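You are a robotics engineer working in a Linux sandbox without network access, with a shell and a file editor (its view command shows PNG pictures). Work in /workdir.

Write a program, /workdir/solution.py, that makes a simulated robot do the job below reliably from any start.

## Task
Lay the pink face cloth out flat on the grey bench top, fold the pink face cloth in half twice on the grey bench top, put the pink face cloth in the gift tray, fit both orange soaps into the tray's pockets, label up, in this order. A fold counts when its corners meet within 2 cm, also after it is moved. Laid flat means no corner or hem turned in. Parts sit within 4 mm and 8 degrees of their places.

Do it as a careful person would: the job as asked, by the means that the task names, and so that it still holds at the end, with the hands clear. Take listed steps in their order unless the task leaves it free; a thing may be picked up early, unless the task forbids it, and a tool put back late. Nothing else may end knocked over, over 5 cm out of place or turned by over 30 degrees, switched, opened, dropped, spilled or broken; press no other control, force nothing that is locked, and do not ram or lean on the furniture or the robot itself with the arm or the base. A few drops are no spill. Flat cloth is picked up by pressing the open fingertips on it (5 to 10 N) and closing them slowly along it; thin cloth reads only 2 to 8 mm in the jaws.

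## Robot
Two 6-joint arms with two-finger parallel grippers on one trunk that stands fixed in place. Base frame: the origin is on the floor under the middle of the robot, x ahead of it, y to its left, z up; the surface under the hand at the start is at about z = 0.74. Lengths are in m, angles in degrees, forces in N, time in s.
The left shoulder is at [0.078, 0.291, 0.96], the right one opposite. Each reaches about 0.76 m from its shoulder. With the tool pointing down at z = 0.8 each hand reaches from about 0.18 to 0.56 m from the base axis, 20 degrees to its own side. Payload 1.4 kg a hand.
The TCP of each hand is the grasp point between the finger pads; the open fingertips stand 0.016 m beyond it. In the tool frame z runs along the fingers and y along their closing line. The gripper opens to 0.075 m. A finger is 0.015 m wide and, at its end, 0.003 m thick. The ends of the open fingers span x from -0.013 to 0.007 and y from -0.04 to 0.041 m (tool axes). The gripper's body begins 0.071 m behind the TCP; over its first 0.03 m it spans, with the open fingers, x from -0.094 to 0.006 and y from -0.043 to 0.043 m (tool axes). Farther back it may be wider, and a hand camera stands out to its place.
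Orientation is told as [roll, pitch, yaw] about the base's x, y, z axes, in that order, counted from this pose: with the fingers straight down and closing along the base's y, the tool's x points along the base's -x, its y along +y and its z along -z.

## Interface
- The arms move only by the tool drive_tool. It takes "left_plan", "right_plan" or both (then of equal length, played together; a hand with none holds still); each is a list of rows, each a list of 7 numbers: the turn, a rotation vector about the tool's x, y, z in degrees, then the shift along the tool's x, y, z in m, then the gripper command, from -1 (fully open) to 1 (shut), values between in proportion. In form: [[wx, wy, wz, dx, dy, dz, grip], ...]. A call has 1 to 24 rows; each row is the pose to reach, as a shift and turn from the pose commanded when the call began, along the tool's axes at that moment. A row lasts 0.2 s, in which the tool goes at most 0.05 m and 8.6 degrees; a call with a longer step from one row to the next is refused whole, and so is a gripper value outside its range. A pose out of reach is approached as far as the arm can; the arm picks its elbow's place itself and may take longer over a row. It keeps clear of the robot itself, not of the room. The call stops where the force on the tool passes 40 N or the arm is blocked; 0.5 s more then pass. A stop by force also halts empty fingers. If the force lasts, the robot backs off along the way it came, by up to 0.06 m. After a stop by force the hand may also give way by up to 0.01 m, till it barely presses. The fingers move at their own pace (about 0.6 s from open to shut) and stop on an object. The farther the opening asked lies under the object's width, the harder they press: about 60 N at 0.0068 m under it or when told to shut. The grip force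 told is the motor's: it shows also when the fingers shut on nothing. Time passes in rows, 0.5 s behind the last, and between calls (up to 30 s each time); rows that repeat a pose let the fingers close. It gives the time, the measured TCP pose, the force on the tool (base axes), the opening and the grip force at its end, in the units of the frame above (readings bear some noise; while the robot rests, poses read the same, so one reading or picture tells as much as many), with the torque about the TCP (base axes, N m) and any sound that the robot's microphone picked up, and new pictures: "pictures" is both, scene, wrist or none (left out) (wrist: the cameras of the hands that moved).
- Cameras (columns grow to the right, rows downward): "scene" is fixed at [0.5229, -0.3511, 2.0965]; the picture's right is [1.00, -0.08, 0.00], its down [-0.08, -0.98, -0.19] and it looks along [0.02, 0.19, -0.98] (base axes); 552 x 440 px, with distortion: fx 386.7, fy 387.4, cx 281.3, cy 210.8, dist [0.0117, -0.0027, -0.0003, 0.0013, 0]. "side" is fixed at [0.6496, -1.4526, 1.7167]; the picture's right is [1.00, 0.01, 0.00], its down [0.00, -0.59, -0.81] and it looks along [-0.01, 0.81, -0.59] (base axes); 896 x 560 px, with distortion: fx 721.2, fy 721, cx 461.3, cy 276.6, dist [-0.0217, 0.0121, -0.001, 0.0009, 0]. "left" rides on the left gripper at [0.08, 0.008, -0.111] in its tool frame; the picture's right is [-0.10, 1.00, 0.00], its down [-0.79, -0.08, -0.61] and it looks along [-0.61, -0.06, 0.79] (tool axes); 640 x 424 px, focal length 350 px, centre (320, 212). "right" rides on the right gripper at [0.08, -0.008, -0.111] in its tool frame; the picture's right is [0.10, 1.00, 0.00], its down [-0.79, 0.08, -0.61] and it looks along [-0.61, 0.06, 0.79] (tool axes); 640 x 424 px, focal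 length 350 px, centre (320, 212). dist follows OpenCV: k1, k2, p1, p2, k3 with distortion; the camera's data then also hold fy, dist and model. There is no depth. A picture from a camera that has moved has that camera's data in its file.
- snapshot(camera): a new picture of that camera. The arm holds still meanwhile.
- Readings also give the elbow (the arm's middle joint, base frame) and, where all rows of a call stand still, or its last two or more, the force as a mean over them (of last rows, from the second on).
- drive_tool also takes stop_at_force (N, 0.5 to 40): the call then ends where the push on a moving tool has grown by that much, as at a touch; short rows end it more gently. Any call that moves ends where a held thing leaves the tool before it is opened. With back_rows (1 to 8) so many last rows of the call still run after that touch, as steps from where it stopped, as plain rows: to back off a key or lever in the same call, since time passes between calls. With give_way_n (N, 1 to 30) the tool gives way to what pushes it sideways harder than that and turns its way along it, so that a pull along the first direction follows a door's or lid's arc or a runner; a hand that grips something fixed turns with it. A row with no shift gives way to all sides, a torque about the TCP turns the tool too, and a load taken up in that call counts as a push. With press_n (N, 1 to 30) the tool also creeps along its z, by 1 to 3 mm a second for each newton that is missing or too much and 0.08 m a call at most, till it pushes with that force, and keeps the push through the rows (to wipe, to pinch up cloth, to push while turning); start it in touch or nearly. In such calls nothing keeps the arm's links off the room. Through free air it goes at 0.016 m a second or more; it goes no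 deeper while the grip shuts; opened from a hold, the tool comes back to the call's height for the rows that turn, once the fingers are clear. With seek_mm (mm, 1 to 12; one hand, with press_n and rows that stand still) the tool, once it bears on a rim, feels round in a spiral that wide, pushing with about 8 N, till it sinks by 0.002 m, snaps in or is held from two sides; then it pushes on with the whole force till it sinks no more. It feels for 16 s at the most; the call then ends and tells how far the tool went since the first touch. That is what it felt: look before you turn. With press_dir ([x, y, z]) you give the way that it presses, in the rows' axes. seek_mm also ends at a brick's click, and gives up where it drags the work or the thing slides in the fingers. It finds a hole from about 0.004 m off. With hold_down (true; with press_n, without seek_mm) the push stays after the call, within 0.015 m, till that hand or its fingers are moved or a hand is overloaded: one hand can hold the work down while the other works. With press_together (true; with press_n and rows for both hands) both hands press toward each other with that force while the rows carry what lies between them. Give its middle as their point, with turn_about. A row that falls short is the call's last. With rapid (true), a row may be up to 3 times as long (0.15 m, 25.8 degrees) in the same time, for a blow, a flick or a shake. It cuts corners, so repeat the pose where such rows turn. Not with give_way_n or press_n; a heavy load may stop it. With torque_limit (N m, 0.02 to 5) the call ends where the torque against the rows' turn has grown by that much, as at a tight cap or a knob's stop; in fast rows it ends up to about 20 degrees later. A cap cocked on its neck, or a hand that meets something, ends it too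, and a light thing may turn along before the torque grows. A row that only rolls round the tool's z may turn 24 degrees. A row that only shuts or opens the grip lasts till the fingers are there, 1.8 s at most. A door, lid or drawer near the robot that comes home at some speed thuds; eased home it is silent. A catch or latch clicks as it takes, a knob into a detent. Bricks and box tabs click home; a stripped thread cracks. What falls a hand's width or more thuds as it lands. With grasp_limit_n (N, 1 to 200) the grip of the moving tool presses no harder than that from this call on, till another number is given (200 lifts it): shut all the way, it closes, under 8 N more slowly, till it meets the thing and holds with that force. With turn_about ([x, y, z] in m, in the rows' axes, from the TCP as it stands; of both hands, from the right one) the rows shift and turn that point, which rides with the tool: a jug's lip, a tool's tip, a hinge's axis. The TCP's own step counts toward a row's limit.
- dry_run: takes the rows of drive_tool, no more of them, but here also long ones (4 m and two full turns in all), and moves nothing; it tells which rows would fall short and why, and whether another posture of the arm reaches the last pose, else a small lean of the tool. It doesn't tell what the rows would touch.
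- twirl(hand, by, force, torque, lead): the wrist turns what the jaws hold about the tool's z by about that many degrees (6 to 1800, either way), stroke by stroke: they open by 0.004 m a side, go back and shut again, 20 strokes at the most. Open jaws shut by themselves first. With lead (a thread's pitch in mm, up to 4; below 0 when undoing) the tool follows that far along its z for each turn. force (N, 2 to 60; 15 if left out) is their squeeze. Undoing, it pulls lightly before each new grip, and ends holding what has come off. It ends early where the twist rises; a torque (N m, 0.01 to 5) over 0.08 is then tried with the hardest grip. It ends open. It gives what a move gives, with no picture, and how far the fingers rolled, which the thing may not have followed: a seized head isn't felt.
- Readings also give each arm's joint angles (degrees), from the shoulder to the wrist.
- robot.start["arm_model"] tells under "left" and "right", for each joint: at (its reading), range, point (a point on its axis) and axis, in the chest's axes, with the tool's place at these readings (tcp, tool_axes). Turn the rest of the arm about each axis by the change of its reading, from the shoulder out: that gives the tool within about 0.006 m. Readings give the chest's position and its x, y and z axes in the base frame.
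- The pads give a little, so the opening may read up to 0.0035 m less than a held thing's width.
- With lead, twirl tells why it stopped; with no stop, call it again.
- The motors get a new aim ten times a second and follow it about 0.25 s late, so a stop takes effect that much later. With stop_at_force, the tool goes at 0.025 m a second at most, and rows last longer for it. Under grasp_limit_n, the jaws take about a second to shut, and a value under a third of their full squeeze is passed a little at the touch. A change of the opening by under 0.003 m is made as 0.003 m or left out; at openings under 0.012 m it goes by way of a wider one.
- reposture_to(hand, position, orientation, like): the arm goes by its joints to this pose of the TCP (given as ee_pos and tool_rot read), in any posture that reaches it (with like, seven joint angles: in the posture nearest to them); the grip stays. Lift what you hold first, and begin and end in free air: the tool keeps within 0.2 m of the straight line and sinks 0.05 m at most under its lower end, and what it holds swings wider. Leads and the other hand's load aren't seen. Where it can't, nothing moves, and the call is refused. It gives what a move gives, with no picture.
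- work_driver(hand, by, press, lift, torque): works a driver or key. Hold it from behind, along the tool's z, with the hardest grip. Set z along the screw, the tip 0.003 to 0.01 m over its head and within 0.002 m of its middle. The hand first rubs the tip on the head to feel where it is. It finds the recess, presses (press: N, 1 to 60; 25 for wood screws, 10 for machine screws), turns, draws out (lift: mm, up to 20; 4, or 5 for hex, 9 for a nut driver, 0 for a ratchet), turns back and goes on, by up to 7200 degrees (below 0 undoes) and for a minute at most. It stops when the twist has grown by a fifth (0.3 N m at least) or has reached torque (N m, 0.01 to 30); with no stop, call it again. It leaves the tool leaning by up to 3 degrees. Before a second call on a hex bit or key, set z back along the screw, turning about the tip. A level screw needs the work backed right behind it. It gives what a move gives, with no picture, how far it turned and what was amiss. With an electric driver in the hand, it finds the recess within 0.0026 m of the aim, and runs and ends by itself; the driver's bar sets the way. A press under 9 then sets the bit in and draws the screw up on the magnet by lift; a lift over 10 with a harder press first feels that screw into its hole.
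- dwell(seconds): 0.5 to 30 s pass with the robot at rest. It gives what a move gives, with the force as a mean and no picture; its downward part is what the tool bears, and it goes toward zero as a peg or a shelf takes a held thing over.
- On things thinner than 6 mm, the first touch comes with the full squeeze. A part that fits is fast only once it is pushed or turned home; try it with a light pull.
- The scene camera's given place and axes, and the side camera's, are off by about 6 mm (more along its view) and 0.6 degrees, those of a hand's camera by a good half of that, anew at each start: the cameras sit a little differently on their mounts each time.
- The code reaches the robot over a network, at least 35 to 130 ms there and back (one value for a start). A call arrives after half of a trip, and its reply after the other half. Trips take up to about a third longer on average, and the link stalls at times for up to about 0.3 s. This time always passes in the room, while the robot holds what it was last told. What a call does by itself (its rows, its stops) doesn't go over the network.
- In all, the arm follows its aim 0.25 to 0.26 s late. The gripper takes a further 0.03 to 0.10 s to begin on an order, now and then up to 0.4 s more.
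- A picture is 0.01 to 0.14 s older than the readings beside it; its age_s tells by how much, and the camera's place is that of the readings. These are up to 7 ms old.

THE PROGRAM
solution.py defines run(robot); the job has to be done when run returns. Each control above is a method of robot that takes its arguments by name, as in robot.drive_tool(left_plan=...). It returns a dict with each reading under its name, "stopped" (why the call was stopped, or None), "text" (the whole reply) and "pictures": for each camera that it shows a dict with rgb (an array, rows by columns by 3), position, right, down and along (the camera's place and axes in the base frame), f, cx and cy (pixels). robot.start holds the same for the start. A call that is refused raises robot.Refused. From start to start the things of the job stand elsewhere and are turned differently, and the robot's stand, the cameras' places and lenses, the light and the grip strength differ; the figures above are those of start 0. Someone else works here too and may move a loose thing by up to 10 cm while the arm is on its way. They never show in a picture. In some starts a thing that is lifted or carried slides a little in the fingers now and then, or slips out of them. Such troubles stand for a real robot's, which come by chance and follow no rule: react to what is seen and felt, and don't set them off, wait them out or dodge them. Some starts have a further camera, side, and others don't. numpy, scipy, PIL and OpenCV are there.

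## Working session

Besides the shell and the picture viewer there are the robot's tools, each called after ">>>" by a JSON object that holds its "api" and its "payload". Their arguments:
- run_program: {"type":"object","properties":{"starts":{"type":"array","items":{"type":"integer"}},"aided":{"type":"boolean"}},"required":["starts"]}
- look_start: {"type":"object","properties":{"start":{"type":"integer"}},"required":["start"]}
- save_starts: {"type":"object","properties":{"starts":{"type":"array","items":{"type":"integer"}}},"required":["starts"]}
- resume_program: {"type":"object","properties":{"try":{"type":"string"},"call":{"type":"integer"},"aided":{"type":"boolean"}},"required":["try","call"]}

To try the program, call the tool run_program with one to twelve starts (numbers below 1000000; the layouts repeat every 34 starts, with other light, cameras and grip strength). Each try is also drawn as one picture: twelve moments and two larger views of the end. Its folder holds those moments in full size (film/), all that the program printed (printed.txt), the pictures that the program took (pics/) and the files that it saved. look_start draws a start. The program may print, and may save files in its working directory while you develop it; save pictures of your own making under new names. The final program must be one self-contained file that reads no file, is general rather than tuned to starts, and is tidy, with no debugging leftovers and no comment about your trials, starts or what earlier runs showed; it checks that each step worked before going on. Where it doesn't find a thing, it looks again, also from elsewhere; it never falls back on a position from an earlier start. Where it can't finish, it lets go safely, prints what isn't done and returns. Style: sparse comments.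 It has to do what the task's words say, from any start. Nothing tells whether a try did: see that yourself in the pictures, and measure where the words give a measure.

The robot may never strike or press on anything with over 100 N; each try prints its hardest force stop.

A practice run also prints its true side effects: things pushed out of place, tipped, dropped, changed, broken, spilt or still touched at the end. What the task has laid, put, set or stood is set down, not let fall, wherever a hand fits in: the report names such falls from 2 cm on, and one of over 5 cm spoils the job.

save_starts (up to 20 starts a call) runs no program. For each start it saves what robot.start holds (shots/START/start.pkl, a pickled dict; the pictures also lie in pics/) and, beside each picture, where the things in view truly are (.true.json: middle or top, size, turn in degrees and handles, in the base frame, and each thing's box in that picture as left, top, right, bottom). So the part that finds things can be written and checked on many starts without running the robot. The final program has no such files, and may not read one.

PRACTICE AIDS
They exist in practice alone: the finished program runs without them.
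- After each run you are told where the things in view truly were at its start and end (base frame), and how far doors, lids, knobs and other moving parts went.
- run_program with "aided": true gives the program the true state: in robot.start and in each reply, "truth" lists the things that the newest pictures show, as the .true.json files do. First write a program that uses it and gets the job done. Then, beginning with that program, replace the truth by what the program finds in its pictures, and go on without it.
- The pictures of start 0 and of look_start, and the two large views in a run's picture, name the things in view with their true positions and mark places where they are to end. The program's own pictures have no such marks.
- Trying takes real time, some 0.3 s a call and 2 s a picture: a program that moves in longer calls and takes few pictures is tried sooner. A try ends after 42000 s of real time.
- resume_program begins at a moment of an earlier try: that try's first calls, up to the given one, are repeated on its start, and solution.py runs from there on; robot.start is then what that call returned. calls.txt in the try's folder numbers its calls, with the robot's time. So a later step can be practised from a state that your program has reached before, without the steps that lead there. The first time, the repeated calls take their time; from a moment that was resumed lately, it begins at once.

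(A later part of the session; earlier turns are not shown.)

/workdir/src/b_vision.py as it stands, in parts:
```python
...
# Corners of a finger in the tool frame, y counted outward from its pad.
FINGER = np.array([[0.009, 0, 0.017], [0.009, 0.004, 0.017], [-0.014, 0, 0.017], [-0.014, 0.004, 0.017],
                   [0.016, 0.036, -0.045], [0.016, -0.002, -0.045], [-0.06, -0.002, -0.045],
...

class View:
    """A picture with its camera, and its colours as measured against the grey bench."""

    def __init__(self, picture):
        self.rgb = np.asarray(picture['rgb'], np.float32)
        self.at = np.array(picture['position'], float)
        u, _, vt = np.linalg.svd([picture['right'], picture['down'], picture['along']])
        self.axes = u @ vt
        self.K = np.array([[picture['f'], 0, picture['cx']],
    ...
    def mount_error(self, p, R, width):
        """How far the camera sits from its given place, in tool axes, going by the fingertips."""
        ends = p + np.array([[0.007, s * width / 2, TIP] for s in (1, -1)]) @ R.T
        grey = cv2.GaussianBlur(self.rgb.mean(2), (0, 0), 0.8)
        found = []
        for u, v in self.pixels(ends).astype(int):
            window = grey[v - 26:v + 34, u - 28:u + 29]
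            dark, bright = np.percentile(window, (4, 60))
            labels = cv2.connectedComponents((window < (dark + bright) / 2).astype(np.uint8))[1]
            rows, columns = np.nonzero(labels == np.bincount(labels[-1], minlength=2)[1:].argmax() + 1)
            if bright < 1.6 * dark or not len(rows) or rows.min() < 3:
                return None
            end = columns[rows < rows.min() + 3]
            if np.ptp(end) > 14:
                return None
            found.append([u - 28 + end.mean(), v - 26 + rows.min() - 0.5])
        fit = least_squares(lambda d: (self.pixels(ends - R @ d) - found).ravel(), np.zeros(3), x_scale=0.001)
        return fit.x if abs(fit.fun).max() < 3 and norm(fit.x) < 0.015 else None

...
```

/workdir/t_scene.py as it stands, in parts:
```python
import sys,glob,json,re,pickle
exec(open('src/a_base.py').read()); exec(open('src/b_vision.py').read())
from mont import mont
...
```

View /workdir/v/m0.png

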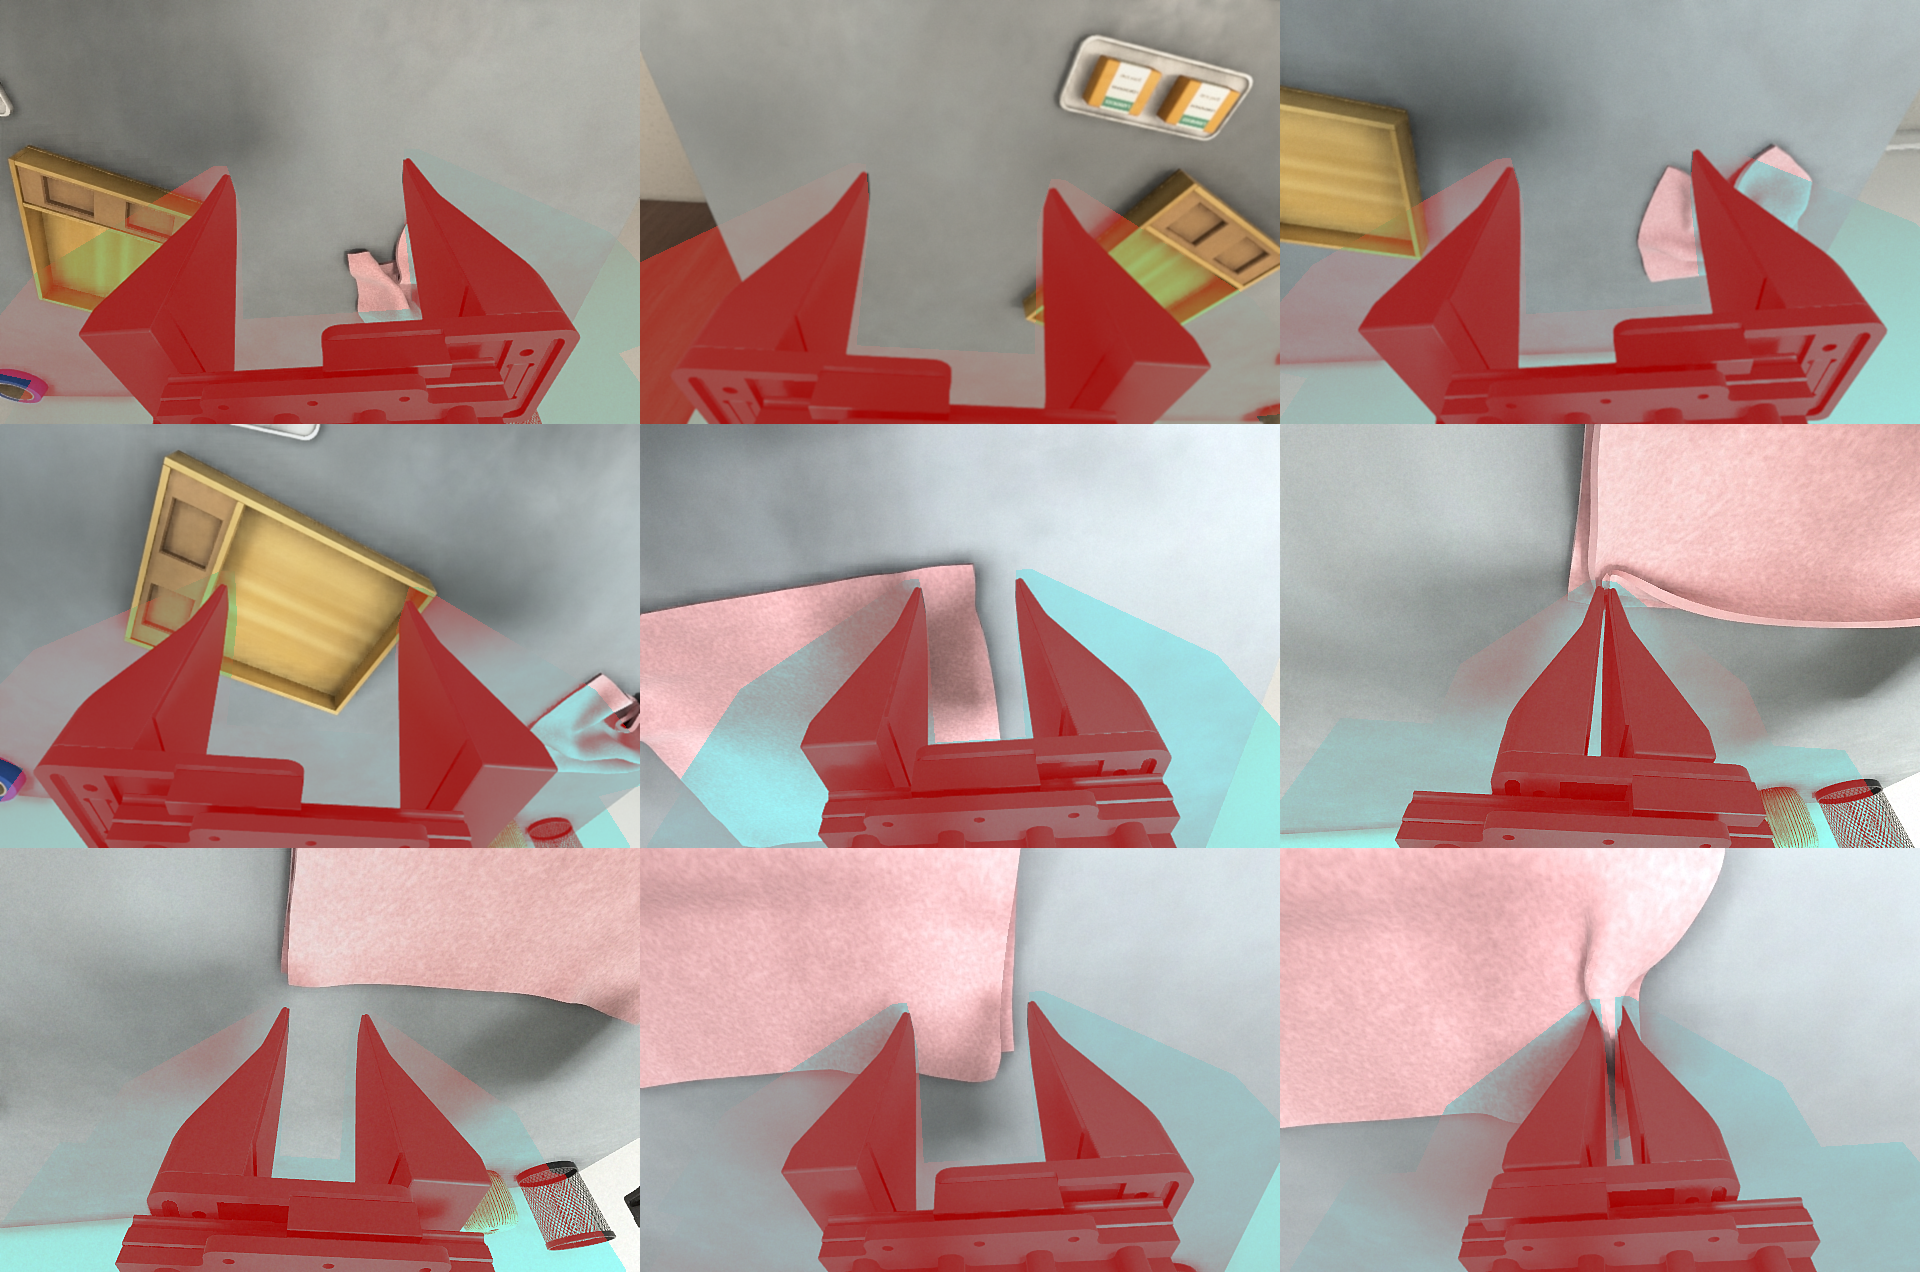

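```bash
cd /workdir; python3 - <<'E'
s=open('src/b_vision.py').read()
a=s.index('FINGER ='); b=s.index('class View')
s=s[:a]+'''FINGER = np.array([[0.008, 0, 0.016], [0.008, 0.003, 0.016], [-0.013, 0, 0.016], [-0.013, 0.003, 0.016],
                   [0.007, 0.02, -0.05], [0.007, -0.001, -0.05], [-0.05, -0.001, -0.05],
                   [-0.04, 0.024, -0.05], [0.007, 0.02, -0.07]])
HOUSING = np.array([[x, y, z] for x in (0.006, -0.09) for y in (-0.046, 0.046) for z in (-0.056, -0.1)])


'''+s[b:]
s=s.replace("[0.007, s * width / 2, TIP]","[0.007, s * (width / 2 + 0.0016), TIP]")
s=s.replace("window = grey[v - 26:v + 34, u - 28:u + 29]","window = grey[v - 30:v + 40, u - 32:u + 33]").replace("found.append([u - 28 + end.mean(), v - 26 + rows.min() - 0.5])","found.append([u - 32 + end.mean(), v - 30 + rows.min() - 0.5])")
s=s.replace("abs(fit.fun).max() < 3","abs(fit.fun).max() < 4")
open('src/b_vision.py','w').write(s)
E
sed -i 's/mont(ims,3,.v\/m0.png.)/mont(ims,5,"v\/m0.png",(384,254))/' t_tips.py; python3 t_tips.py
```

```text
2 right none
4 left none
15 right none
27 right none
29 right none
30 right none
31 right none
33 right none
left 33 [ 0.095 -0.522  0.792] [3.086 1.89  3.725]
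right 27 [0.467 0.598 0.841] [3.397 2.478 3.894]
028_left [-0.84 -4.08 -3.37]
032_right None
035_right [-1.957 -1.226  0.607]
039_left [-1.153 -4.212 -3.19 ]
041_left None
```

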